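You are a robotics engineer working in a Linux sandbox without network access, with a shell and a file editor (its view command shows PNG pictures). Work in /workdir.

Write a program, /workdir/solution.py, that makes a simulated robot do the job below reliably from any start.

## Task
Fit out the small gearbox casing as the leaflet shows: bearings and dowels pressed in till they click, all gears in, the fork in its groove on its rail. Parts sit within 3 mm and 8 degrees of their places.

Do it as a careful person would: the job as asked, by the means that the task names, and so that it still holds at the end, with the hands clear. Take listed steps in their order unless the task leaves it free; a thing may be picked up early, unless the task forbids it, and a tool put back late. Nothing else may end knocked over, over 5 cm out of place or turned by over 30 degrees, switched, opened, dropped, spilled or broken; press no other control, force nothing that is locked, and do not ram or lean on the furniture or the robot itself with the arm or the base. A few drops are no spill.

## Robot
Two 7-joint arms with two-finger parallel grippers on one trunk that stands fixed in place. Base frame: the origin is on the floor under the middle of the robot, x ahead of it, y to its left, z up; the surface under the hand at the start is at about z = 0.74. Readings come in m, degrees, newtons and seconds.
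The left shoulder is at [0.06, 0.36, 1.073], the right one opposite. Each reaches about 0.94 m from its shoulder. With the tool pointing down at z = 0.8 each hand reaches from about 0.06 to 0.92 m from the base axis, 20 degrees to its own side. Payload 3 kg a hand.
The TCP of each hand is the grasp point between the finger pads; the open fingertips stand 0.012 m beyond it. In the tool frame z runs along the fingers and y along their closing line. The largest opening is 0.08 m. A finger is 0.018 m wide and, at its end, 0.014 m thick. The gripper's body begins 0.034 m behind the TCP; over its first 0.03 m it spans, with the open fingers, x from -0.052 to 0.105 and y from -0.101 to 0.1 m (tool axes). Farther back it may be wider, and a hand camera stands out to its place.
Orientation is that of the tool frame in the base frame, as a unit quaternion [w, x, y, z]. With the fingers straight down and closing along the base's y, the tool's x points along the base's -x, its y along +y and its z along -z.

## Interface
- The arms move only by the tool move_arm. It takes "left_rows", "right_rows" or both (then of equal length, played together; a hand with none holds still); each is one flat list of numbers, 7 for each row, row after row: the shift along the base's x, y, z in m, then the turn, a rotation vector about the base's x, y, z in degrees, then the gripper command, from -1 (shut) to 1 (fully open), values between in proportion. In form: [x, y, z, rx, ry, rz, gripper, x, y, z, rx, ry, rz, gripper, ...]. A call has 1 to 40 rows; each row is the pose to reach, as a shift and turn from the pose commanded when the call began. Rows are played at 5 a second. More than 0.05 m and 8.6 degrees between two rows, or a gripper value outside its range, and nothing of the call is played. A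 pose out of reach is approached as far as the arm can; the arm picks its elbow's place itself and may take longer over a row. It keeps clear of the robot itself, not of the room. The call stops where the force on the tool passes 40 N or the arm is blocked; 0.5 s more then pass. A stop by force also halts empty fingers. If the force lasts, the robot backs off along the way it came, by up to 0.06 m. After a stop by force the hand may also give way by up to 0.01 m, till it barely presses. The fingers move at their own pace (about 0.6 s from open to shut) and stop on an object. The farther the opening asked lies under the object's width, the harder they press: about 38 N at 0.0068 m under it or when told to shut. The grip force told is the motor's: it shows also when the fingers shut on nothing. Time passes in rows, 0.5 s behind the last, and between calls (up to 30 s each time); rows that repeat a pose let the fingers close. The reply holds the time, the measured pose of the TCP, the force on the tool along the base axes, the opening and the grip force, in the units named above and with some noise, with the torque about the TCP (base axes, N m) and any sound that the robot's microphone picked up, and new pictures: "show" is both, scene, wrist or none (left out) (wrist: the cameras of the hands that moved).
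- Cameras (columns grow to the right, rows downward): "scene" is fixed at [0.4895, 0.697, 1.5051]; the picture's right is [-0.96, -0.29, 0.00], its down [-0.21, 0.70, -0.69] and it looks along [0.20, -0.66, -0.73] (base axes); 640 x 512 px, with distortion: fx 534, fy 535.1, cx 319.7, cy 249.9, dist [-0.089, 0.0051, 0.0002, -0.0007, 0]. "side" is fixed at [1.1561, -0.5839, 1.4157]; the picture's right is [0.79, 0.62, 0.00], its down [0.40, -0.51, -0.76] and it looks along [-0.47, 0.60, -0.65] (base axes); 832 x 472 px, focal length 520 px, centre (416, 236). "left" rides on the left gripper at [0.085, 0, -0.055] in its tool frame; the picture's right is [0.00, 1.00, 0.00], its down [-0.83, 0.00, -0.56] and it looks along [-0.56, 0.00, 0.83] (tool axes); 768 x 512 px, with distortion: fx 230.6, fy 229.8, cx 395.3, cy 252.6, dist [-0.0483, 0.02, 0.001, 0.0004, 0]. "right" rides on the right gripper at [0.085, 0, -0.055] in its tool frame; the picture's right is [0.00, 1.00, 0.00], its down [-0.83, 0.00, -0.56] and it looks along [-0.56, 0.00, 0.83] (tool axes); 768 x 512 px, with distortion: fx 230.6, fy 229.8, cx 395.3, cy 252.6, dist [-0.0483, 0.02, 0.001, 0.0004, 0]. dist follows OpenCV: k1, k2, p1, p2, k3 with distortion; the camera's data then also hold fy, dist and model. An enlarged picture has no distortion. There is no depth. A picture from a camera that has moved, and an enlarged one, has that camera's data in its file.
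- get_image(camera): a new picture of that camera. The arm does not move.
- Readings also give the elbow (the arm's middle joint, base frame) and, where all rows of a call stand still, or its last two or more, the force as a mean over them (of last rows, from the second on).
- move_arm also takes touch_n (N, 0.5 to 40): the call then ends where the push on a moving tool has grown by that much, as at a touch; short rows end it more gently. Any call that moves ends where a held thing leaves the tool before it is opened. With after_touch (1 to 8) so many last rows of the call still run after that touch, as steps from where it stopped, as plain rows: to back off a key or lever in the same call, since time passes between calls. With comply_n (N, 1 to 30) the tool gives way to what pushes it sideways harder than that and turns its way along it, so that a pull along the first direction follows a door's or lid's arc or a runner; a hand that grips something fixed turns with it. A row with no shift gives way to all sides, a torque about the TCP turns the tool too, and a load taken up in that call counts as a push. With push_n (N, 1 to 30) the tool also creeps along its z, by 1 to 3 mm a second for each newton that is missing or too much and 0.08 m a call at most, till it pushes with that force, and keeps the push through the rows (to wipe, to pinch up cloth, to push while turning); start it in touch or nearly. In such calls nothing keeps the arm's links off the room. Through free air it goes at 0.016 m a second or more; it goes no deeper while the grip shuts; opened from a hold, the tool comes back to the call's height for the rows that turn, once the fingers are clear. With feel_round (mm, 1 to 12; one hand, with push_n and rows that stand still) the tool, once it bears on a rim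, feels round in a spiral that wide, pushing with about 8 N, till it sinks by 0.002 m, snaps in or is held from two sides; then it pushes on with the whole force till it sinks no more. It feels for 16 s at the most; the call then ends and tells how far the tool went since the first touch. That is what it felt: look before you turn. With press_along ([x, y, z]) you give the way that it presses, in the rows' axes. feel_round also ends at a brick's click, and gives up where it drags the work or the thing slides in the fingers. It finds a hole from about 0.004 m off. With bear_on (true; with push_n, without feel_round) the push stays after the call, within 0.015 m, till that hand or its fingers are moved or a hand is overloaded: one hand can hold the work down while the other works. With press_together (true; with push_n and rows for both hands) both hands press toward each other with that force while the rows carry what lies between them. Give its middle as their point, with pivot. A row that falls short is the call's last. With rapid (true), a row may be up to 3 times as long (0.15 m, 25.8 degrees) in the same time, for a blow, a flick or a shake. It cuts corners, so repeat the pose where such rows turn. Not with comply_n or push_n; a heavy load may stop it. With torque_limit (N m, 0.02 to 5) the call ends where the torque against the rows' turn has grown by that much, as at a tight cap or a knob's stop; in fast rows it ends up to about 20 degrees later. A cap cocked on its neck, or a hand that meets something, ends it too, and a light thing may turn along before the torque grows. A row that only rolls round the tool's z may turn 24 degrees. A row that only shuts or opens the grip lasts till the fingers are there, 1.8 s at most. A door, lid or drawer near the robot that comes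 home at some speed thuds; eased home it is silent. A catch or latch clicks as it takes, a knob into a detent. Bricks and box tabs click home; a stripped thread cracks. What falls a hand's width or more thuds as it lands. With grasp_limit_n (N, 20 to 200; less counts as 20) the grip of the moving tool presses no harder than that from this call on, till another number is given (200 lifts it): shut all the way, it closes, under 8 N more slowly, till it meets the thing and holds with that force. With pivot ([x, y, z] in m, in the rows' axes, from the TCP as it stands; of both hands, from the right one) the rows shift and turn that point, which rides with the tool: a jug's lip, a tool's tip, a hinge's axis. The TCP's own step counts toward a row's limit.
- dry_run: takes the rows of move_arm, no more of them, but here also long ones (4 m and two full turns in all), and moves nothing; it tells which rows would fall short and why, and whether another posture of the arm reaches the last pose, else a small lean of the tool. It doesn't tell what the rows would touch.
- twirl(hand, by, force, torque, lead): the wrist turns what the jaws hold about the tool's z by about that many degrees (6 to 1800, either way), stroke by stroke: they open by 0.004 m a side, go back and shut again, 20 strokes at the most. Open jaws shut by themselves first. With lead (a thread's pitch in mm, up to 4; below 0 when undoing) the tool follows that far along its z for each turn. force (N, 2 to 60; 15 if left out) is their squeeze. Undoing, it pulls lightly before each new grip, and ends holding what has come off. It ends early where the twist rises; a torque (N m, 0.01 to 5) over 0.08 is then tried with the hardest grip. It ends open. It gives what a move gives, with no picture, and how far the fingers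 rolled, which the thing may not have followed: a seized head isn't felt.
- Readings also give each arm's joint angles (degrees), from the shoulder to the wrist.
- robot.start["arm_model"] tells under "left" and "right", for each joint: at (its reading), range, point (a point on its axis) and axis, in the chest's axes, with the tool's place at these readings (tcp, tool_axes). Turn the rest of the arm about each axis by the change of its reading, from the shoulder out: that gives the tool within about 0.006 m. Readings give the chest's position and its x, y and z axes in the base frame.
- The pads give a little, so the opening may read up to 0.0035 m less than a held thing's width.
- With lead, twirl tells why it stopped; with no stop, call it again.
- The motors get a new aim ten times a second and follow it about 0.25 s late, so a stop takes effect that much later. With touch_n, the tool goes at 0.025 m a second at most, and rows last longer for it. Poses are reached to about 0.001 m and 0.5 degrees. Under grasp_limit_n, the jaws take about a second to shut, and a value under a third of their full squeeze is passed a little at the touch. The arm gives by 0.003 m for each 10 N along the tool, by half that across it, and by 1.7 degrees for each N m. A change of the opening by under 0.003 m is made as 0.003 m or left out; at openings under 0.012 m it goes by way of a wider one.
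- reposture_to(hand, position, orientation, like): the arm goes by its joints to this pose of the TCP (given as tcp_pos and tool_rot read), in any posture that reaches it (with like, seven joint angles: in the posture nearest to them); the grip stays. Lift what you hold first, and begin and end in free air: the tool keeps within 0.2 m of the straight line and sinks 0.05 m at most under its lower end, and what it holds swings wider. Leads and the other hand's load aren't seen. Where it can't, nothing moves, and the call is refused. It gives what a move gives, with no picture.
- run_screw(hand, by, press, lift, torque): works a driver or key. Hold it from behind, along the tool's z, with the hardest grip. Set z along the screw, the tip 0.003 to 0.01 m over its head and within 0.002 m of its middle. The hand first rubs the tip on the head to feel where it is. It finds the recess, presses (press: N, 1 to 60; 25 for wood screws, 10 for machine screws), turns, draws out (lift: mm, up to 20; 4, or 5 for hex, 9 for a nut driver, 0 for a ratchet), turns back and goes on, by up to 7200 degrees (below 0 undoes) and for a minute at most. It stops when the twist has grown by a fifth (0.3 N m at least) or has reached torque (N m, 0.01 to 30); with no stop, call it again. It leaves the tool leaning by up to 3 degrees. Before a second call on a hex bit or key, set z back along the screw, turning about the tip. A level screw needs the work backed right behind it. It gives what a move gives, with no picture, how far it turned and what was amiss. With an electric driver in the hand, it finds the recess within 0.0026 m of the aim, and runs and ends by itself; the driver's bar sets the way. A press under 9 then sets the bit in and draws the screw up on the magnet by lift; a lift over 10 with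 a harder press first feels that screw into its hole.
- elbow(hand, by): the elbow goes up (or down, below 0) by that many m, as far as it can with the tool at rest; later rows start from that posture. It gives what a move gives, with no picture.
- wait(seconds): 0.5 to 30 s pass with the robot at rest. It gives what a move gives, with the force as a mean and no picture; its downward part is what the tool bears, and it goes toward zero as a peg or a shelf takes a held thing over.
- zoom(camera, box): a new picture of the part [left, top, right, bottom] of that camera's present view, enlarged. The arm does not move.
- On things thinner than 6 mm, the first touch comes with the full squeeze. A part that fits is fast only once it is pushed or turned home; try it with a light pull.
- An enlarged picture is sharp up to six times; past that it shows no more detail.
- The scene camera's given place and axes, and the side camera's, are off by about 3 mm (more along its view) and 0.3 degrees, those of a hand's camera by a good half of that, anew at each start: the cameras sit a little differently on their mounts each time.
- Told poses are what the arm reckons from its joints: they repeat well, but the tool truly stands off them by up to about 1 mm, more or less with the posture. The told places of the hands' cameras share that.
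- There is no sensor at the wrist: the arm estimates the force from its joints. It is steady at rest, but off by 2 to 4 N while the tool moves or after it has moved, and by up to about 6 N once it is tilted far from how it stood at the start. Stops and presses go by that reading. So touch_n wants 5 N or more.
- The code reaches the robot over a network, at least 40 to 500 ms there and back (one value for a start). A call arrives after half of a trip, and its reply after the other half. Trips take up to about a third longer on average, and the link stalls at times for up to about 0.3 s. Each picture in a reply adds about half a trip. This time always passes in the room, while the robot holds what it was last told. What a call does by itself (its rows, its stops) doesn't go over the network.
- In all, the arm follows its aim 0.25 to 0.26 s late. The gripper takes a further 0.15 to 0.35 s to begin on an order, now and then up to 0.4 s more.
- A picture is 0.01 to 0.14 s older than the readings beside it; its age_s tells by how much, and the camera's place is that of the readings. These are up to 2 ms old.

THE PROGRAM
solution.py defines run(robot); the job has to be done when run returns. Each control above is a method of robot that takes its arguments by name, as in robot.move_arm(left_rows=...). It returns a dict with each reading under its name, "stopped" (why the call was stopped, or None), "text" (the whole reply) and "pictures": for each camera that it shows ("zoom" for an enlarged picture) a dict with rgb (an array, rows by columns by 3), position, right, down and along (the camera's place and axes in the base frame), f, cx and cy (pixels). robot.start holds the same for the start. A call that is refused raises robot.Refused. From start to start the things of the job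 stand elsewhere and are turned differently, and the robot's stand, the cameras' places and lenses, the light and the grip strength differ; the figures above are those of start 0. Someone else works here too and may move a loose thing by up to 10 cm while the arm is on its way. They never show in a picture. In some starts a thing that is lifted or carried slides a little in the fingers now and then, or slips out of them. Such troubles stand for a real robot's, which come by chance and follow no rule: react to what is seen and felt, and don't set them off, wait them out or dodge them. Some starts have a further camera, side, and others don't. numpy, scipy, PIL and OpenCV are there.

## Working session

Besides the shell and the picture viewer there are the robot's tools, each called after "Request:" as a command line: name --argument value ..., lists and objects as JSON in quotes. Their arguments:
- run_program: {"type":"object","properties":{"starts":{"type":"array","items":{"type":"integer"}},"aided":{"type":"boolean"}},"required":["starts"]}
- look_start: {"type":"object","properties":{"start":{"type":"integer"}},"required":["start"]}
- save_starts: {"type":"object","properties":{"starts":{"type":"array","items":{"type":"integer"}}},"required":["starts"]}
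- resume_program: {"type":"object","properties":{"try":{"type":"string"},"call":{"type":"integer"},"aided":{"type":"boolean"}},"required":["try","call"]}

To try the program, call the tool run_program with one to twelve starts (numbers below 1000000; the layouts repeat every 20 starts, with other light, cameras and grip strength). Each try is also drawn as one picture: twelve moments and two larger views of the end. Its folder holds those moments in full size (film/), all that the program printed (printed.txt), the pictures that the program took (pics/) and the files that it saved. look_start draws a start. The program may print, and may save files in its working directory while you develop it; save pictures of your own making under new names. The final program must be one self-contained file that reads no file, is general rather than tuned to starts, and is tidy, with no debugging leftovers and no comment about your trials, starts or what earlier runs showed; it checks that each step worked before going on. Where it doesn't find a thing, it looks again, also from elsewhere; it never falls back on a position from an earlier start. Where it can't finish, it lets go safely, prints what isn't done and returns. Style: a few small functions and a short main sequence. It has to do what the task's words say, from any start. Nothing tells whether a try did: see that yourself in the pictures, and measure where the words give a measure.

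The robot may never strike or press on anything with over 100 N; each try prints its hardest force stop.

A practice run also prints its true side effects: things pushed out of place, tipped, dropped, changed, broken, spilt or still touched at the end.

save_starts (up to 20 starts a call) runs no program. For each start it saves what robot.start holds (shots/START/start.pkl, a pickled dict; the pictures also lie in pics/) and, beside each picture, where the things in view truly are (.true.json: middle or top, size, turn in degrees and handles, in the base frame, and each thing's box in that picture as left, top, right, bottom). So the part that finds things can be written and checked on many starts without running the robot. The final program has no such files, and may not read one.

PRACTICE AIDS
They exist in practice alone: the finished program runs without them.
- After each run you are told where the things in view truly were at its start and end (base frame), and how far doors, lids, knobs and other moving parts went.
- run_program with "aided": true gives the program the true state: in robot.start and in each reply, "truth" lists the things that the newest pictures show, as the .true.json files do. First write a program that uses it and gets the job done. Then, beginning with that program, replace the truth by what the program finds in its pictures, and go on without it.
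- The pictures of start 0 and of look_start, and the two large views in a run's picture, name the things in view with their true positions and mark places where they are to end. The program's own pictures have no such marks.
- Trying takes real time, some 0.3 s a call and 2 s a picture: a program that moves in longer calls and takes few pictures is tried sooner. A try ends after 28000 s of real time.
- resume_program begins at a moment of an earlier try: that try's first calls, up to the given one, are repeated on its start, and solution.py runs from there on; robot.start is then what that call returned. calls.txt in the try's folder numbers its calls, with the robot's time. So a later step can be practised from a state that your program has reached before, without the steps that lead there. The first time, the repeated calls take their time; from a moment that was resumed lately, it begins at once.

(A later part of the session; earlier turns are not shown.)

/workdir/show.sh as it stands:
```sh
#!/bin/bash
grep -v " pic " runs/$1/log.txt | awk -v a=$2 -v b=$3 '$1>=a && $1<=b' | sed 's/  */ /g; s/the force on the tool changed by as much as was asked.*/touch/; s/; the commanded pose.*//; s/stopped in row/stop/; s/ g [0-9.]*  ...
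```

```bash
cd /workdir; ./show.sh 034_start187 700 1870 170 | head -250
```

```text
 704 seen 
 714 refit (0.01 1.01 -0.19) 0.14 0.05 0.46
 714 seen dowel 0.95 (-38.9 -116.6 17.5) t93
 714 ===== near dowel
 722 refit (-0.26 -0.89 0.18) 0.07 0.05 0.49
 722 seen dowel 0.91 (-38.2 -116.3 14.8) t87
 722 plan none
 726 close dowel 1.07 (0.07 0.61 0.83) 89.24
 726 part est (635.9 -210.0 757.2) tilt 90.00 low 0.43 est-true (-0.10 0.97 0.17) true tilt 90.00
 726 pull clear by 10.00 32.60
 726 !! the place is out of reach
 730 ===== near dowel
 732 refit (0.06 0.21 -0.18) 0.07 0.07 0.48
 732 seen dowel 0.86 (-38.8 -116.1 16.3) t80
 732 plan none
 736 close dowel 0.96 (0.47 -0.35 0.57) 81.78
 736 part est (636.0 -210.3 757.3) tilt 90.00 low 0.72 est-true (-0.00 0.74 0.28) true tilt 90.00
 736 pull clear by 10.00 32.60
 742 drag (-0.00 -14.0 0.00) (636.0 -222.3 781.7 30.0 -0.00 45.0)
 744 mv r 9 touch_n at (636.0 -222.3 781.7) err (0.60 0.59 -0.46) 0.00 F (1.20 -0.80 -1.20) w 0.00 
 746 mv r 5 push_n,press_along at (638.0 -223.1 772.5) err (2.00 -0.81 -9.3) 0.00 F (-0.20 -1.20 10.0) w 0.00 
 748 mv r 6 push_n,press_along at (636.4 -231.1 770.0) err (-1.60 6.0 -2.50) 0.00 F (1.20 8.7 7.8) w 0.00 
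 750 mv r 4 at (636.0 -235.5 808.5) err (-0.40 -4.40 -3.50) 0.00 F (2.50 -1.60 -2.30) w 0.00 
 750 ===== near dowel
 754 refit (0.15 -0.09 -0.08) 0.08 0.02 0.52
 754 seen dowel 1.02 (-41.0 -119.6 15.7) t91
 754 plan none
 757 close dowel 0.93 (-0.03 0.20 0.67) 90.66
 757 part est (634.1 -213.6 756.5) tilt 90.00 low 0.04 est-true (0.12 0.39 -0.48) true tilt 90.00
 757 pull clear by 10.00 32.60
 763 drag (-9.9 -9.9 0.00) (625.6 -222.1 774.3 0.00 -0.00 90.0)
 765 mv r 9 touch_n at (625.6 -222.1 774.3) err (0.49 -0.28 0.01) 0.00 F (1.40 -1.10 1.60) w 0.00 
 767 mv r 5 push_n,press_along at (625.6 -222.1 774.3) err (0.59 0.62 -0.49) 0.00 F (-1.10 -0.70 7.7) w 0.00 
 769 mv r 6 push_n,press_along at (617.5 -232.8 770.8) err (1.79 -0.78 -3.49) 0.00 F (2.10 -3.10 3.90) w 0.00 
 770 mv r 4 at (616.4 -231.8 810.8) err (-1.10 1.00 -2.00) 0.00 F (-0.70 -0.60 0.40) w 0.00 
 770 ===== near dowel
 776 refit (-0.29 0.07 0.06) 0.17 0.00 0.51
 776 seen dowel 1.04 (-45.0 -124.2 15.1) t89
 776 plan none
 779 close wide 0.89
 779 close dowel 0.92 (-0.68 0.14 2.43) 89.24
 779 part est (629.5 -218.4 757.5) tilt 90.00 low 0.95 est-true (-0.48 0.64 0.50) true tilt 90.00
 779 pull clear by 22.00 4.16
 790 mv r 6 touch_n at (626.9 -225.3 765.6) err (0.12 -0.42 0.24) 0.00 F (-0.10 0.10 1.00) w 30.50 
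 792 lay 276.00 (622.9 -280.8 766.0 11.2 -4.27 69.2) 0.00 (0.00 0.00 1.35)
 797 mv r 6 touch_n at (622.9 -280.8 766.0) err (0.00 -0.36 0.34) 0.00 F (1.20 -0.30 0.30) w 21.10 
 802 ===== near dowel
 805 refit (-0.16 -0.14 0.22) 0.09 0.05 0.53
 805 seen dowel 1.13 (-49.6 -179.6 15.4) t90
 805 plan none
 805 !! there is no room to take the dowel
 808 ===== near dowel
 809 refit (0.04 -0.05 -0.12) 0.05 0.03 0.55
 809 seen dowel 0.85 (-49.5 -179.6 15.5) t99
 809 plan none
 809 !! there is no room to take the dowel
 812 ===== near dowel
 819 refit (1.09 0.33 0.09) 0.13 0.07 0.46
 819 seen dowel 0.80 (-49.5 -179.1 18.7) t58
 828 refit (-0.82 -0.19 0.05) 0.04 0.02 0.52
 828 seen dowel 0.79 (-49.5 -180.1 17.9) t65
 828 plan none
 828 !! there is no room to take the dowel
 830 ===== near dowel
 838 refit (1.14 0.45 -0.05) 0.09 0.07 0.55
 838 seen 
 843 seen 
 859 seen 
 864 seen 
 875 seen 
 878 seen 
 883 refit (-1.14 -0.58 -0.16) 0.03 0.02 0.53
 883 seen 
 886 refit (0.23 -0.04 -0.28) 0.09 0.06 0.51
 886 seen 
 897 refit (0.56 -0.89 1.35) 0.23 0.08 0.60
 897 seen 
 903 seen 
 907 seen 
 916 seen dowel 0.70 (-51.0 -179.4 15.9) t88
 920 refit (-1.22 0.63 -0.62) 0.19 0.03 0.54
 920 seen dowel 0.68 (-51.9 -181.2 22.9) t43
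 924 seen 
 927 refit (1.05 0.16 -0.14) 0.06 0.10 0.51
 927 seen 
 932 seen 
 935 seen 
 946 seen 
 958 seen 
 967 untwisted right (-17.7 -39.8 -0.70 162.5 -0.60 57.3 -17.7)
 976 refit (0.16 0.53 0.12) 0.11 0.06 0.46
 976 seen 
 982 refit (0.33 -0.02 -0.20) 0.09 0.02 0.53
 982 seen dowel 0.74 (-64.8 -126.2 22.9) t31
 989 seen 
 1006 seen 
 1010 seen 
 1022 seen 
 1026 seen 
 1033 seen dowel 0.74 (-57.9 -100.3 61.3) t1; dowel 0.68 (-51.7 -88.9 62.1) t77; dowel 0.67 (-23.7 -66.9 28.7) t69
 1038 refit (-1.20 -0.44 -0.43) 0.07 0.03 0.52
 1038 seen 
 1050 refit (0.89 -0.85 1.34) 0.24 0.07 0.59
 1050 seen 
 1056 seen 
 1059 seen 
 1069 seen 
 1074 refit (-1.15 0.53 -0.47) 0.16 0.02 0.51
 1074 seen dowel 0.68 (-52.6 -95.5 61.1) t89
 1080 refit (0.89 0.88 -0.44) 0.16 0.04 0.45
 1080 seen dowel 0.72 (-51.5 -103.7 61.5) t2
 1080 plan 0.7 r pick(y180 t8) place(y180 t10) -> near dowel contact 14.0
 1084 close wide 0.43
 1084 close dowel 0.73 (1.59 -2.24 -0.58) 32.34
 1084 part est (625.4 -199.4 799.7) tilt 29.77 low 36.62 est-true (0.39 74.6 42.7) true tilt 90.00
 1084 plan 1.9 r pick(y199 t10) place(y180 t20) -> near dowel contact 11.5
 1090 mv r 6 touch_n at (628.7 -198.3 809.7) err (0.30 0.57 -0.20) 0.00 F (-0.80 -0.50 2.70) w 16.20 
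 1091 !! the fingers missed the dowel
 1094 ===== near dowel
 1099 refit (0.09 -0.54 0.25) 0.07 0.12 0.51
 1099 seen 
 1105 seen 
 1109 seen 
 1121 seen 
 1135 seen 
 1143 untwisted right (-17.6 -40.1 -0.90 162.8 -0.70 57.1 -18.0)
 1152 refit (0.19 0.39 -0.08) 0.10 0.04 0.48
 1152 seen dowel 0.65 (-47.1 -176.5 24.8) t38
 1162 refit (-0.84 -0.58 -0.17) 0.01 0.03 0.44
 1162 seen 
 1172 refit (0.86 0.76 -0.13) 0.09 0.07 0.54
 1172 seen 
 1177 seen 
 1195 seen 
 1199 seen 
 1212 seen 
 1216 seen 
 1221 refit (-1.03 -0.68 -0.15) 0.06 0.07 0.52
 1221 seen 
 1233 refit (0.97 -1.01 1.06) 0.23 0.10 0.59
 1233 seen 
 1239 seen 
 1242 seen 
 1251 seen 
 1255 refit (-0.84 0.82 -0.73) 0.26 0.06 0.52
 1255 seen 
 1260 refit (0.48 0.44 0.27) 0.11 0.11 0.51
 1260 seen 
 1265 seen 
 1270 seen 
 1276 mv r 18 at (370.3 -420.5 1019.4) err (1.10 1.60 0.42) 0.00 F (0.00 -0.60 1.70) w 79.70 
 1281 seen 
 1294 seen 
 1303 untwisted right (-17.6 -39.8 -0.70 162.7 -0.90 57.1 -17.8)
 1312 refit (0.46 0.28 -0.12) 0.10 0.05 0.47
 1312 seen 
 1317 refit (0.19 0.13 -0.12) 0.10 0.07 0.54
 1317 seen 
 1323 seen 
 1339 seen 
 1342 seen 
 1355 seen 
 1359 seen 
 1364 refit (-0.84 -0.53 -0.20) 0.10 0.08 0.52
 1364 seen dowel 0.65 (33.4 130.1 21.1) t60
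 1377 refit (0.71 -0.91 0.88) 0.19 0.07 0.59
 1377 seen 
 1383 seen 
 1386 seen 
 1397 seen 
 1400 refit (-1.05 0.59 -0.42) 0.12 0.02 0.52
 1400 seen 
 1407 seen 
 1407 !! no dowel was found
 1410 ===== near dowel
 1413 refit (-0.00 0.38 -0.59) 0.11 0.06 0.41
 1413 seen dowel 0.94 (-51.5 -178.4 22.0) t33
 1417 refit (-0.19 -0.08 0.03) 0.07 0.08 0.53
 1417 seen dowel 1.04 (-51.2 -179.6 21.6) t42
 1417 plan none
 1417 !! there is no room to take the dowel
 1420 ===== near dowel
 1424 refit (0.99 -0.25 -0.00) 0.17 0.02 0.54
 1424 seen dowel 0.90 (-50.1 -179.8 21.3) t52
 1428 refit (-0.89 0.12 0.18) 0.09 0.08 0.52
 1428 seen dowel 0.86 (-50.3 -179.9 19.2) t70
 1428 plan 5.4 r pick(y-29 t40) place(y-30 t30) -> near dowel contact 3.5
 1432 close wide 0.69
 1432 close dowel 1.00 (0.89 0.40 -2.26) 91.06
 1432 part est (626.0 -274.0 754.2) tilt 90.00 low -2.58 est-true (0.96 -0.04 -2.82) true tilt 90.00
 1432 plan none
 1432 !! there is no room to take the dowel
 1434 ===== near dowel
 1438 refit (0.59 1.08 -0.16) 0.05 0.10 0.44
 1438 seen dowel 0.80 (-49.8 -180.8 15.0) t80
 1442 refit (-0.40 -0.91 0.06) 0.04 0.03 0.54
 1442 seen dowel 0.86 (-49.5 -179.7 15.0) t81
 1442 plan none
 1442 !! there is no room to take the dowel
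 1445 ===== near dowel
 1448 refit (0.59 -0.02 0.36) 0.04 0.10 0.50
 1448 seen 
 1455 seen 
 1459 seen 
 1470 seen 
 1482 seen dowel 0.79 (-50.2 -178.2 14.6) t87
 1490 untwisted right (-17.8 -39.8 -0.60 162.6 -0.30 57.3 -18.1)
 1499 refit (0.18 0.49 -0.08) 0.15 0.03 0.47
 1499 seen dowel 0.68 (-50.4 -180.1 14.9) t94
 1507 refit (-0.76 -0.51 -0.22) 0.03 0.03 0.53
 1507 seen dowel 0.77 (-49.6 -179.8 15.6) t80
 1507 plan none
 1507 !! there is no room to take the dowel
 1510 ===== near dowel
 1517 refit (1.13 0.49 -0.21) 0.08 0.12 0.54
 1517 seen 
 1523 seen 
 1539 seen 
 1543 seen 
 1556 seen 
 1560 seen 
 1568 refit (-0.99 -0.44 0.33) 0.00 0.01 0.55
 1568 seen 
 1571 refit (0.14 0.00 -0.40) 0.07 0.09 0.54
 1571 seen 
 1584 refit (0.41 -0.86 0.91) 0.22 0.10 0.58
 1584 seen 
 1593 seen 
 1597 seen 
 1607 seen 
 1611 refit (-0.89 0.47 -0.41) 0.13 0.02 0.53
 1611 seen 
 1616 refit (0.63 0.39 0.12) 0.05 0.10 0.50
 1616 seen 
 1623 seen 
 1628 seen 
 1640 seen 
 1652 seen 
 1661 untwisted right (-17.5 -39.8 -0.80 162.6 -0.80 57.0 -17.8)
 1670 refit (0.19 0.57 -0.22) 0.17 0.09 0.47
 1670 seen 
 1677 refit (0.35 -0.16 -0.21) 0.07 0.04 0.53
 1677 seen 
 1682 seen dowel 0.74 (25.3 256.9 43.6) t8
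 1698 seen 
 1703 seen 
 1715 seen 
 1720 seen 
 1734 seen 
 1742 refit (-0.89 -0.50 -0.28) 0.08 0.07 0.52
```

```bash
cd /workdir; cat src/g_work.py src/h_main.py
```

```text
HOVER, DRAG, DOWEL_LENGTH = 42, 35, 22
FORK_HEIGHTS = (1.6, 0.6, 2.8)


def best_plan(bench, part, seat, arms):
    """The best way to the seat, or else to a place where the part can be taken anew; None if there is neither."""
    ways = list(pinches(bench.relief(part), part))
    relief = bench.relief_with([other for other in bench.loose if other is not part])
    stands = [s for s in STANDS if s.kind is part.kind and s.at != seat.at
              and all(apart(p.middle, bench.casing(s.entry)) > 25 for p in bench.loose)]
    options = list(plans(arms, ways, relief, bench.casing, [seat] + stands))
    if not options and part.kind.flat:
        x, y, z = bench.casing.inv()(relief.free_spots(part.middle)[0])
        options = plans(arms, ways, relief, bench.casing, [Seat('board', part.kind, (x, y), z, z + 18)])
    plan = min(options, key=lambda plan: plan.cost + 1.5 * (plan.seat != seat), default=None)
    note_plan(bench, plan)  #D
    return plan


def grasp(bench, arm, part, tool):
    """Goes down to a pose with the fingers set, or far enough to have the part between them, and shuts them."""
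    bench.travel(arm, tool.raised(20))
    if not arm.lower(tool, step=4):
        arm.move(arm.pose.raised(1.5))
        if contact(part.kind, arm.pose.inv() * part.pose) < 7:
            raise Trouble('the fingers met something on the way down')
    arm.set_opening(0)


def let_go(arm, back=0):
    """Opens the fingers just enough, draws them back that far and lifts them clear."""
    arm.plan = None
    if arm.opening == 0:
        arm.set_opening(min(round(arm.width) + FINGER_PLAY + 1, 80))
    if back:
        arm.move(arm.pose * Pose(-back * UP), step=8)
    clear = arm.pose.raised(HOVER)
    if not arm.move(clear, step=15):
        arm.move(clear, step=15)


def take(bench, arm, part, options, width):
    """Pinches a part across that width by the best of these costs and tool poses; gives the arm that holds it."""
    arm, tool = bench.go_to_best(options, [arm], width + 8, HOVER, part)
    grasp(bench, arm, part, tool)
    if abs(arm.width - width) > 3:
        bench.doubt(part)
        raise Trouble(f'the fingers missed the {part.kind.name}')
    bench.loose.remove(part)
    arm.plan = Plan(0, arm, part.kind, tool, tool.inv() * part.pose, None, None)
    return arm


def lay_down(bench, arm, room, swing=0, gives=(0,)):
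    """Lays the part that an arm holds on the board where it has that much room, swung about the closing line.

    The hand may swing less by one of the gives; the part then turns that far in the fingers as it lands.
    """
    kind, hold, relief, options = arm.plan.kind, arm.plan.hold, bench.relief(), []
    for spot, yaw, give in itertools.product(relief.free_spots(arm.pose.pos, room), range(0, 360, 30), gives):
        swung = turn(yaw * UP) @ arm.pose.rot @ turn((0, swing, 0))
        skin = kind.shape.skin @ (swung @ hold.rot).T
        laid = Pose(spot - (*(skin.min(0) + skin.max(0))[:2] / 2, skin[:, 2].min()), swung @ hold.rot)
        tool = Pose(laid(hold.inv().pos), swung @ turn((0, -np.sign(swing) * give, 0)))
        short = shortfall(relief, tool, kind)
        tool = tool.raised(short)
        cost = short / 3 + give / 12 + relief.crowding(tool, kind.width + 8) + arm.effort(tool)
        options.append((cost, tool, laid, give))
    costs, tools, *_ = zip(*options)
    _, tool, laid, give = options[np.argmin(costs + arm.rehearse(tools)[0])]
    note('lay', len(tools), arm.coords(tool), give, tool.pos - laid(hold.inv().pos))  #D
    bench.travel(arm, tool.raised(10 + give), hold(kind.shape.skin))
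    arm.lower(tool)
    if arm.let_slip():
        raise Trouble(f'the {kind.name} has slipped')
    let_go(arm, back=25)
    bench.loose.append(Part(kind, laid))


def top_grips(relief, dowel, width):
    """Costs and tool poses that pinch a lying dowel from above, across that width."""
    by_ends = width > DOWEL.width
    for flip, skew, side, lean in itertools.product((0, 180), spaced(-1, 1, 0.25), spaced(-1, 1, 0.34), range(-2, 3)):
        rot = turn((dowel.pose.heading + 90 * by_ends + flip + 20 * skew) * UP) @ turn((0, 12 * lean, 0)) @ DOWN
        tool = Pose(dowel.middle + side * (6 if by_ends else 11) * rot[:, 0] - (7 + TIP_GAP) * rot[:, 2], rot)
        lift = np.clip(0.3 - relief.gap(tool, hand_points(width + 8), 1), 0, 2 + abs(lean))
        yield skew ** 2 + side ** 2 + lift / 2 + abs(lean) / 2, tool.raised(lift)


def pull_clear(bench, arm, dowel):
    """Takes a dowel by its sides or its ends and lays it where there is room; rolls it a little if it is hemmed in."""
    relief, widths = bench.relief(dowel), [DOWEL.width] + [DOWEL_LENGTH] * (dowel.pose.tilt > 75)
    least, width = min((cost + relief.crowding(tool, width + 8), width)
                       for width in widths for cost, tool in top_grips(relief, dowel, width))
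    note('pull clear by', width, least)  #D
    if least > 9:
        return drag_clear(bench, arm, dowel, share=0.4)
    lay_down(bench, take(bench, arm, dowel, top_grips(relief, dowel, width), width), 32)


def turn_over(bench, arm, part):
    """Takes a shaft that rests on its top, or the fork on its side or top, and lays it down so that it tips over."""
    kind, pose = part.kind, part.pose
    if kind in SHAFTS:
        grip, pitch, swing = unrolled(pose) * Pose(6.5 * UP), -113, pose.tilt - (86 if kind is DRIVE_SHAFT else 66)
    elif pose.tilt < 135:
        grip, pitch, swing = unrolled(pose) * Pose((-2.5, 0, 30)), -85, pose.tilt - 22
    else:
        grip, pitch, swing = flipped(kind, pose) * Pose(kind.grip * UP), 15, 92
    options = [(abs(more) / 8 - flip / 100, grip * Pose(rot=turn((0, pitch + more, 0)) @ turn(flip * UP) @ DOWN))
               for more in range(-10, 11, 5) for flip in (0, 180)]
    note('turn over', pose.tilt)  #D
    arm = take(bench, arm, part, options, 2 * kind.shape.solids[0, 0])
    swing *= -np.sign(arm.pose.rot[:, 1] @ grip.rot[:, 1])
    lay_down(bench, arm, 44, swing, gives=range(0, 33 if kind in SHAFTS else 17, 8))
    bench.lose(bench.loose[-1])


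def drag_clear(bench, arm, part, share=1):
    """Presses the shut fingers on a part that is hemmed in, and draws it to where it has more room."""
    relief, cloud = bench.relief(part), part.cloud
    way = share * min(circle(DRAG, 0)[::2, :3], key=lambda way: sum(
        np.mean(relief.gaps(Pose(k * way), cloud, 8) < -4) for k in np.linspace(0.2, 1.4, 7)))
    top, options = cloud[cloud[:, 2] > cloud[:, 2].max() - 1.5].mean(0), []
    for yaw, lean, ahead in itertools.product(range(0, 360, 15), (0, 15, 30), (0, 6, 9, 12)):
        rot = turn(lean * np.cross(UP, unit(way))) @ turn(yaw * UP) @ DOWN
        tool = Pose(top + ahead * unit(way), rot)
        tool = tool.raised(top[2] + 1.5 - tool(hand_points(0))[:, 2].min())
        options.append((lean / 30 + ahead / 30 + relief.crowding(tool.shifted(way), 0), tool))
    arm, tool = bench.go_to_best(options, [arm], 0, 15, part)
    note('drag', way, arm.coords(tool))  #D
    arm.lower(tool)
    arm.push_down(8, rows=5)
    arm.move(arm.pose.shifted(way), step=3, push_n=8.0, press_along=[0, 0, -1])
    arm.move(arm.pose.raised(HOVER), step=15)
    part.pose = part.pose.shifted(way)


def remedy(bench, part, plan):
    """What has to be done first to a part that the fingers cannot take well as it lies; None if nothing."""
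    if part.kind is DOWEL:
        relief = bench.relief(part)
        poor = plan is None or part.pose.tilt > 60 and (
            contact(DOWEL, plan.hold) < 7 or relief.crowding(plan.pick, DOWEL.width + FINGER_PLAY) > 1)
        return pull_clear if poor and np.linalg.norm(relief.free_spots(part.middle)[0] - part.middle) > 12 else None
    if part.pose.tilt > 65 if part.kind is FORK else plan is None and part.kind in SHAFTS and part.pose.tilt > 95:
        return turn_over
    return drag_clear if plan is None and part.score > 0.85 else None


def pick(bench, seat, looker, view, part):
    """Grips a part for the seat; gives the arm that holds it, or None if the part had to be moved first."""
    kind, plan = part.kind, best_plan(bench, part, seat, bench.arms)
    if step := remedy(bench, part, plan):
        tools = [(higher / 20, Pose(part.middle + (40 + kind.size / 2 + higher) * UP, turn(yaw * UP) @ DOWN))
                 for yaw in range(0, 360, 30) for higher in (0, 30, 60)]
        arm, _ = bench.go_to_best(tools, [looker], opening=30)
        bench.look_close(arm, part, [view] if arm is looker else [])
        return step(bench, arm, part)
    views = {looker: [view]}
    for _ in range(3):
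        if plan:
            arm, expected, plan.arm.opening = plan.arm, part.pose, kind.width + FINGER_PLAY
            bench.travel(arm, plan.pick.raised(HOVER))
            views[arm] = [bench.look_close(arm, part, views.get(arm, []))]
            plan = best_plan(bench, part, seat, [arm])
            if np.linalg.norm(part.pose(kind.shape.skin) - expected(kind.shape.skin), axis=1).max() < 9:
                break
    if not plan:
        bench.doubt(part)
        raise Trouble(f'there is no room to take the {kind.name}')
    grasp(bench, arm, part, plan.pick)
    if not holds(arm, kind):
        bench.doubt(part)
        raise Trouble(f'the fingers missed the {kind.name}')
    bench.loose.remove(part)
    bench.ear.clicked = False
    arm.plan = plan._replace(hold=centred(arm.pose.inv() * plan.pick * plan.hold, kind))
    return arm


def holds(arm, kind):
    return abs(arm.width - (kind.width - 1)) < 2.5


def centred(hold, kind):
    """The part in the tool once the pads have pushed its axis into the plane between them."""
    point = (kind.grip - 6) * UP
    rot = turn(np.degrees(np.cross(hold.axis, unit(hold.axis * (1, 0, 1))))) @ hold.rot
    return Pose(hold(point) * (1, 0, 1) - rot @ point, rot)


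def spun(view, pose, screens):
    """The fork's pose, turned about its hub so that the prongs lie best on what has the hub's colour."""
    def yellow(pts):
        return view.sample(view.blurred(1), pts[None])[0] @ (0, 1, -1)

    def cover(spin):
        pts = view.visible(PRONGS, pose * Pose(rot=turn(spin * UP)), screens)[:, :3]
        return (np.clip((yellow(pts) - 0.7 * hub) / 0.1, -1, 1).sum() if len(pts) else 0) - abs(spin) / 5

    hub = np.median(yellow(pose(circle(8, 28)[:, :3])))
    return pose * Pose(rot=turn(max(range(-30, 31), key=cover) * UP))


def look_in_hand(arm):
    """Measures how the part sits in the fingers."""
    kind, hold = arm.plan.kind, centred(arm.plan.hold, arm.plan.kind)
    if not holds(arm, kind):
        raise Trouble(f'the {kind.name} has slipped')
    view = arm.look((arm.pose * hold)(kind.shape.skin), margin=12)
    screens, axis = [(hand_screen(round(arm.width)), arm.pose)], unit(hold.axis * (1, 0, 1))
    frame = arm.pose * Pose(hold(hold.inv()(6 * UP) * UP), np.c_[np.cross((0, 1, 0), axis), (0, 1, 0), axis])

    def fit_from(x=0, z=0, pitch=0):
        start = frame * Pose((x, 0, z), turn((0, pitch, 0))) * frame.inv() * arm.pose * hold
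        found, share = fit([view], kind.shape, start, (0.6, 0.15, 0.8, 0.2, 1, 1), frame, screens)
        return found, share * (1 - abs(pitch) / 250)

    pose, quality = fit_from()
    if quality < 0.9 * kind.usual:
        most = max(24, 1000 / kind.size)
        slides = itertools.product((-2, 0, 2), range(-9, 7, 3), spaced(-most, most, 4.5))
        pose, quality = max([(pose, 1.15 * quality), *itertools.starmap(fit_from, slides)], key=by_quality)
    if kind is FORK:
        pose, quality = fit([view], kind.shape, spun(view, pose, screens), (0.3, 0.1, 0.3, 0.1, 0.5, 1), frame, screens)
    note_hold(arm, kind, hold, pose, frame, quality)  #D
    show('hand', view, kind.shape, pose, screens)  #D
    if quality < 0.4 * kind.usual:
        raise Trouble(f'the {kind.name} is not seen in the fingers')
    arm.plan = arm.plan._replace(hold=arm.pose.inv() * pose)


def aim(bench, arm):
    """Measures the part in the hand and the casing around its seat."""
    look_in_hand(arm)
    bench.look_at_casing(arm, arm.plan.seat)


def home_pose(bench, arm):
    """The tool's pose with the part that it holds home."""
    return bench.casing * arm.plan.home * arm.plan.hold.inv()


def replan(bench, arm):
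    """Chooses anew how the part is turned in its seat, for the way it now sits in the fingers."""
    plan, options = arm.plan, []
    for cost, home in places(bench.relief(), bench.casing, plan.seat, plan.hold):
        tool = bench.casing * home * plan.hold.inv()
        options.append((cost + arm.strain(tool) + arm.effort(tool), home))
    cost, home = cheapest(options + [(np.inf, None)])
    arm.plan = plan._replace(home=home if cost < 10 else None)
    note('replan', cost)  #D
    if arm.plan.home is None:
        raise Trouble(f'the {plan.kind.name} has turned too far in the fingers')


def line_up(bench, arm):
    """Brings the part to just over its seat, measuring on the way."""
    seat = arm.plan.seat
    over = (seat.mouth - seat.foot) * UP - FORK_RUN * (seat.kind is FORK) * bench.casing.rot[:, 1]
    for _ in range(3):
        held = arm.plan.hold
        bench.travel(arm, home_pose(bench, arm).shifted(over).raised(45), held(seat.kind.shape.skin))
        aim(bench, arm)
        if held.angle_to(arm.plan.hold) < 7 and arm.strain(home_pose(bench, arm)) < 6:
            break
        replan(bench, arm)
    arm.go(home_pose(bench, arm).shifted(over).raised(45), step=10)
    if not arm.lower(home_pose(bench, arm).shifted(over).raised(10), step=5):
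        raise Trouble(f'the {seat.kind.name} met something over its seat')
    aim(bench, arm)


def sink(arm, goal):
    """Lowers a part into a hole, easing it in if it sticks and feeling round if it stands on the rim.

    Tells whether it went in.
    """
    def short():
        return arm.pose.pos[2] - goal.pos[2] > (3.9 if arm.plan.kind is DOWEL else 3.2)

    push = np.clip(7 + arm.force[2], 4, 11)
    if not arm.lower(goal) and not arm.let_slip():
        arm.push_down(push, wiggle=0.8)
    if short() and not arm.let_slip():
        arm.play([arm.pose] * 5, push_n=9, feel_round=3, press_along=[0, 0, -1])
    note('depth', arm.pose.pos - goal.pos)  #D
    return not short() and not arm.let_slip()


def insert(bench, arm):
    """Puts the part straight down into its seat, as far as the fingers can go with it."""
    seat, home = arm.plan.seat, home_pose(bench, arm)
    arm.go(home.raised(seat.mouth - seat.foot + 3), step=10)
    compare('over', bench, arm, seat.kind, arm.pose * arm.plan.hold)  #D
    if not sink(arm, home.raised(shortfall(bench.relief(), home, seat.kind))):
        raise Trouble(f'the {seat.kind.name} did not go in')


def slide_in(bench, arm, height):
    """Slides the fork sideways into its groove, that far over its place, and lowers it on the rail's boss."""
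    home = home_pose(bench, arm)
    level = home.raised(height)
    start = level.shifted(-FORK_RUN * bench.casing.rot[:, 1])
    arm.go(start.raised(12), step=10)
    if not arm.lower(start, step=4):
        raise Trouble('the fork met something beside its groove')
    if not arm.lower(level, step=1.2, touch=7) and not arm.at(level, 2.2):
        arm.move(start, step=4)
        raise Trouble('the fork did not go into its groove')
    arm.move(home.raised(0.6))


def deliver(bench, arm):
    """Gets the part that an arm holds into its seat, with a fresh start if it does not go in."""
    kind = arm.plan.kind
    for height in FORK_HEIGHTS:
        try:
            line_up(bench, arm)
            return slide_in(bench, arm, height) if kind is FORK else insert(bench, arm)
        except Trouble as trouble:
            note('!! again:', str(trouble))  #D
            if height == FORK_HEIGHTS[-1] or not holds(arm, kind) or arm.plan.home is None:
                raise trouble
            arm.move(arm.pose.raised(15), step=5)


def sits(bench, part, seat):
    """Whether a part, as it was seen, is in that seat."""
    middle = part.kind.core.mean(0) * UP
    highest = min(seat.mouth - seat.foot - 1.2, 5) if seat.press else 3
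    for pose in [part.pose] + [flipped(part.kind, part.pose)] * part.kind.two_way:
        off = seat.pose.inv() * bench.casing.inv() * pose
        x, y, z = off(middle) - middle
        if np.hypot(x, y) < 3 and -3 - seat.press < z < highest and off.tilt < 7:
            return part.kind is not FORK or abs(off.yaw) < 12
    return False


def look_at_released(bench, arm, kind, pose):
    """The part that was let go at that pose, as it is seen now."""
    view, screens = arm.look(pose(kind.shape.skin)), bench.screens(arm)
    seen, quality = fit([view], kind.shape, pose, (1, 1, 2, 2, 2, 2), screens=screens, reaches=(1.8, 1.2, 0.7, 0.4))
    note('check', quality / kind.usual, seen(kind.core.mean(0)) - pose(kind.core.mean(0)), seen.tilt)  #D
    show('check', view, kind.shape, seen, screens)  #D
    compare('check', bench, arm, kind, seen)  #D
    return Part(kind, seen, quality / kind.usual)


def push_on(bench, seat):
    """Pushes on a seat's part with the shut fingers, harder till it clicks; gives how far it then stands proud."""
    top = bench.casing((*seat.at, seat.foot + seat.kind.shape.height + 1))
    tools = [(0, Pose(top + 12 * UP, turn(yaw * UP) @ DOWN)) for yaw in range(0, 360, 15)]
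    arm, tool = bench.go_to_best(tools, opening=0, lift=12)
    arm.lower(tool.raised(1.5), step=3)
    arm.push_down(18, rows=6)
    for wiggle in (0, 1.5):
        if not bench.ear.clicked:
            arm.push_down(30, wiggle=wiggle)
    proud = arm.pose.pos[2] - tool.pos[2] + seat.press
    note('press', proud, bench.ear.clicked)  #D
    arm.go(tool.raised(30))
    return proud


def press(bench, seat):
    """Presses a part home and checks by ear and by its height that it is."""
    proud = push_on(bench, seat)
    if not (abs(proud) < 4 if bench.ear.clicked else -2 < proud < 2 + seat.press):
        bench.filled.remove(seat)
        bench.lose(bench.part_in(seat))
        bench.loose.append(Part(seat.kind, bench.casing * seat.pose, 1.5))
        raise Trouble(f'the {seat.name} does not sit in its seat')
    if not bench.ear.clicked and proud > seat.press - 2:
        raise Trouble(f'the {seat.name} did not click')


def press_loosened(bench):
    """Presses on the bearings, through the shafts in them, while one is heard to have come loose."""
    stacks = {seat.at: seat for seat in bench.filled if any(seat.at == at for at, _ in RINGS)}
    for seat in reversed(stacks.values()):
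        if bench.ear.loosened:
            bench.ear.clicked = False
            push_on(bench, seat)
    bench.ear.loosened = 0


def place(bench, arm):
    """Delivers the part that an arm holds and lets go; gives the part as it is then seen."""
    deliver(bench, arm)
    plan, pushed_aside = arm.plan, apart(arm.pose.pos, home_pose(bench, arm).pos) > 1.5
    let_go(arm)
    if pushed_aside:
        bench.look_at_casing(arm, plan.seat)
    return look_at_released(bench, arm, plan.kind, bench.casing * plan.home)


def put_in(bench, seat):
    """One go at a seat: it ends with the part in it, or where it can be taken anew."""
    looker, view, part = bench.locate(seat)
    if not sits(bench, part, seat):
        arm = pick(bench, seat, looker, view, part)
        if arm is None:
            return
        part = place(bench, arm)
        bench.loose.append(Part(part.kind, part.pose, 1.5))
        if part.score < 0.65:
            return bench.lose(part)
    if sits(bench, part, seat):
        bench.loose = [other for other in bench.loose if np.linalg.norm(other.middle - part.middle) > 1]
        bench.filled.append(seat)


def put_back(bench, arm):
    """Sets the part that an arm holds down where it came from."""
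    plan = arm.plan
    skin = plan.hold(plan.kind.shape.skin)
    arm.move(arm.pose.raised(10), step=5)
    bench.travel(arm, plan.pick.raised(HOVER), skin)
    if not arm.lower(plan.pick, step=3) and arm.pose.pos[2] > plan.pick.pos[2] + 10:
        sink(arm, plan.pick)
    bench.loose.append(Part(plan.kind, arm.pose * plan.hold, 1.5))


def recover(bench):
    """Leaves both hands empty and clear after a step went wrong."""
    for arm in bench.arms:
        if arm.plan and not arm.let_slip():
            with contextlib.suppress(Trouble):
                put_back(bench, arm)
        if arm.let_slip():
            bench.lose(Part(arm.plan.kind, arm.pose * arm.plan.hold))
        if arm.pose.pos[2] < bench.casing.pos[2] + 200:
            let_go(arm)
        arm.plan = None


def fit_seat(bench, seat):
    """Tries till the seat has its part, pressed home where it has to be; tells whether it has."""
    bench.turn_to(seat.kind)
    for _ in range(14):
        note('=====', seat.name)  #D
        try:
            if seat not in bench.filled:
                put_in(bench, seat)
            if seat in bench.filled:
                if seat.press:
                    press(bench, seat)
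                press_loosened(bench)
                return True
        except (Trouble, bench.refused) as trouble:
            note('!!', str(trouble))  #D
            print(f'{seat.name}: {trouble}')
            recover(bench)
    return False


def run(robot):
    bench, left = Bench(robot), list(JOB)
    watch(bench, robot)  #D
    try:
        bench.start()
        while left and fit_seat(bench, left[0]):
            left.pop(0)
    except (Trouble, robot.Refused) as trouble:
        print(trouble)
    for arm in bench.arms:
        with contextlib.suppress(Trouble, robot.Refused):
            bench.travel(arm, arm.rest)
    print('Not done: ' + ', '.join(seat.name for seat in left) if left else 'All parts are fitted.')
    finish(bench)  #D
```

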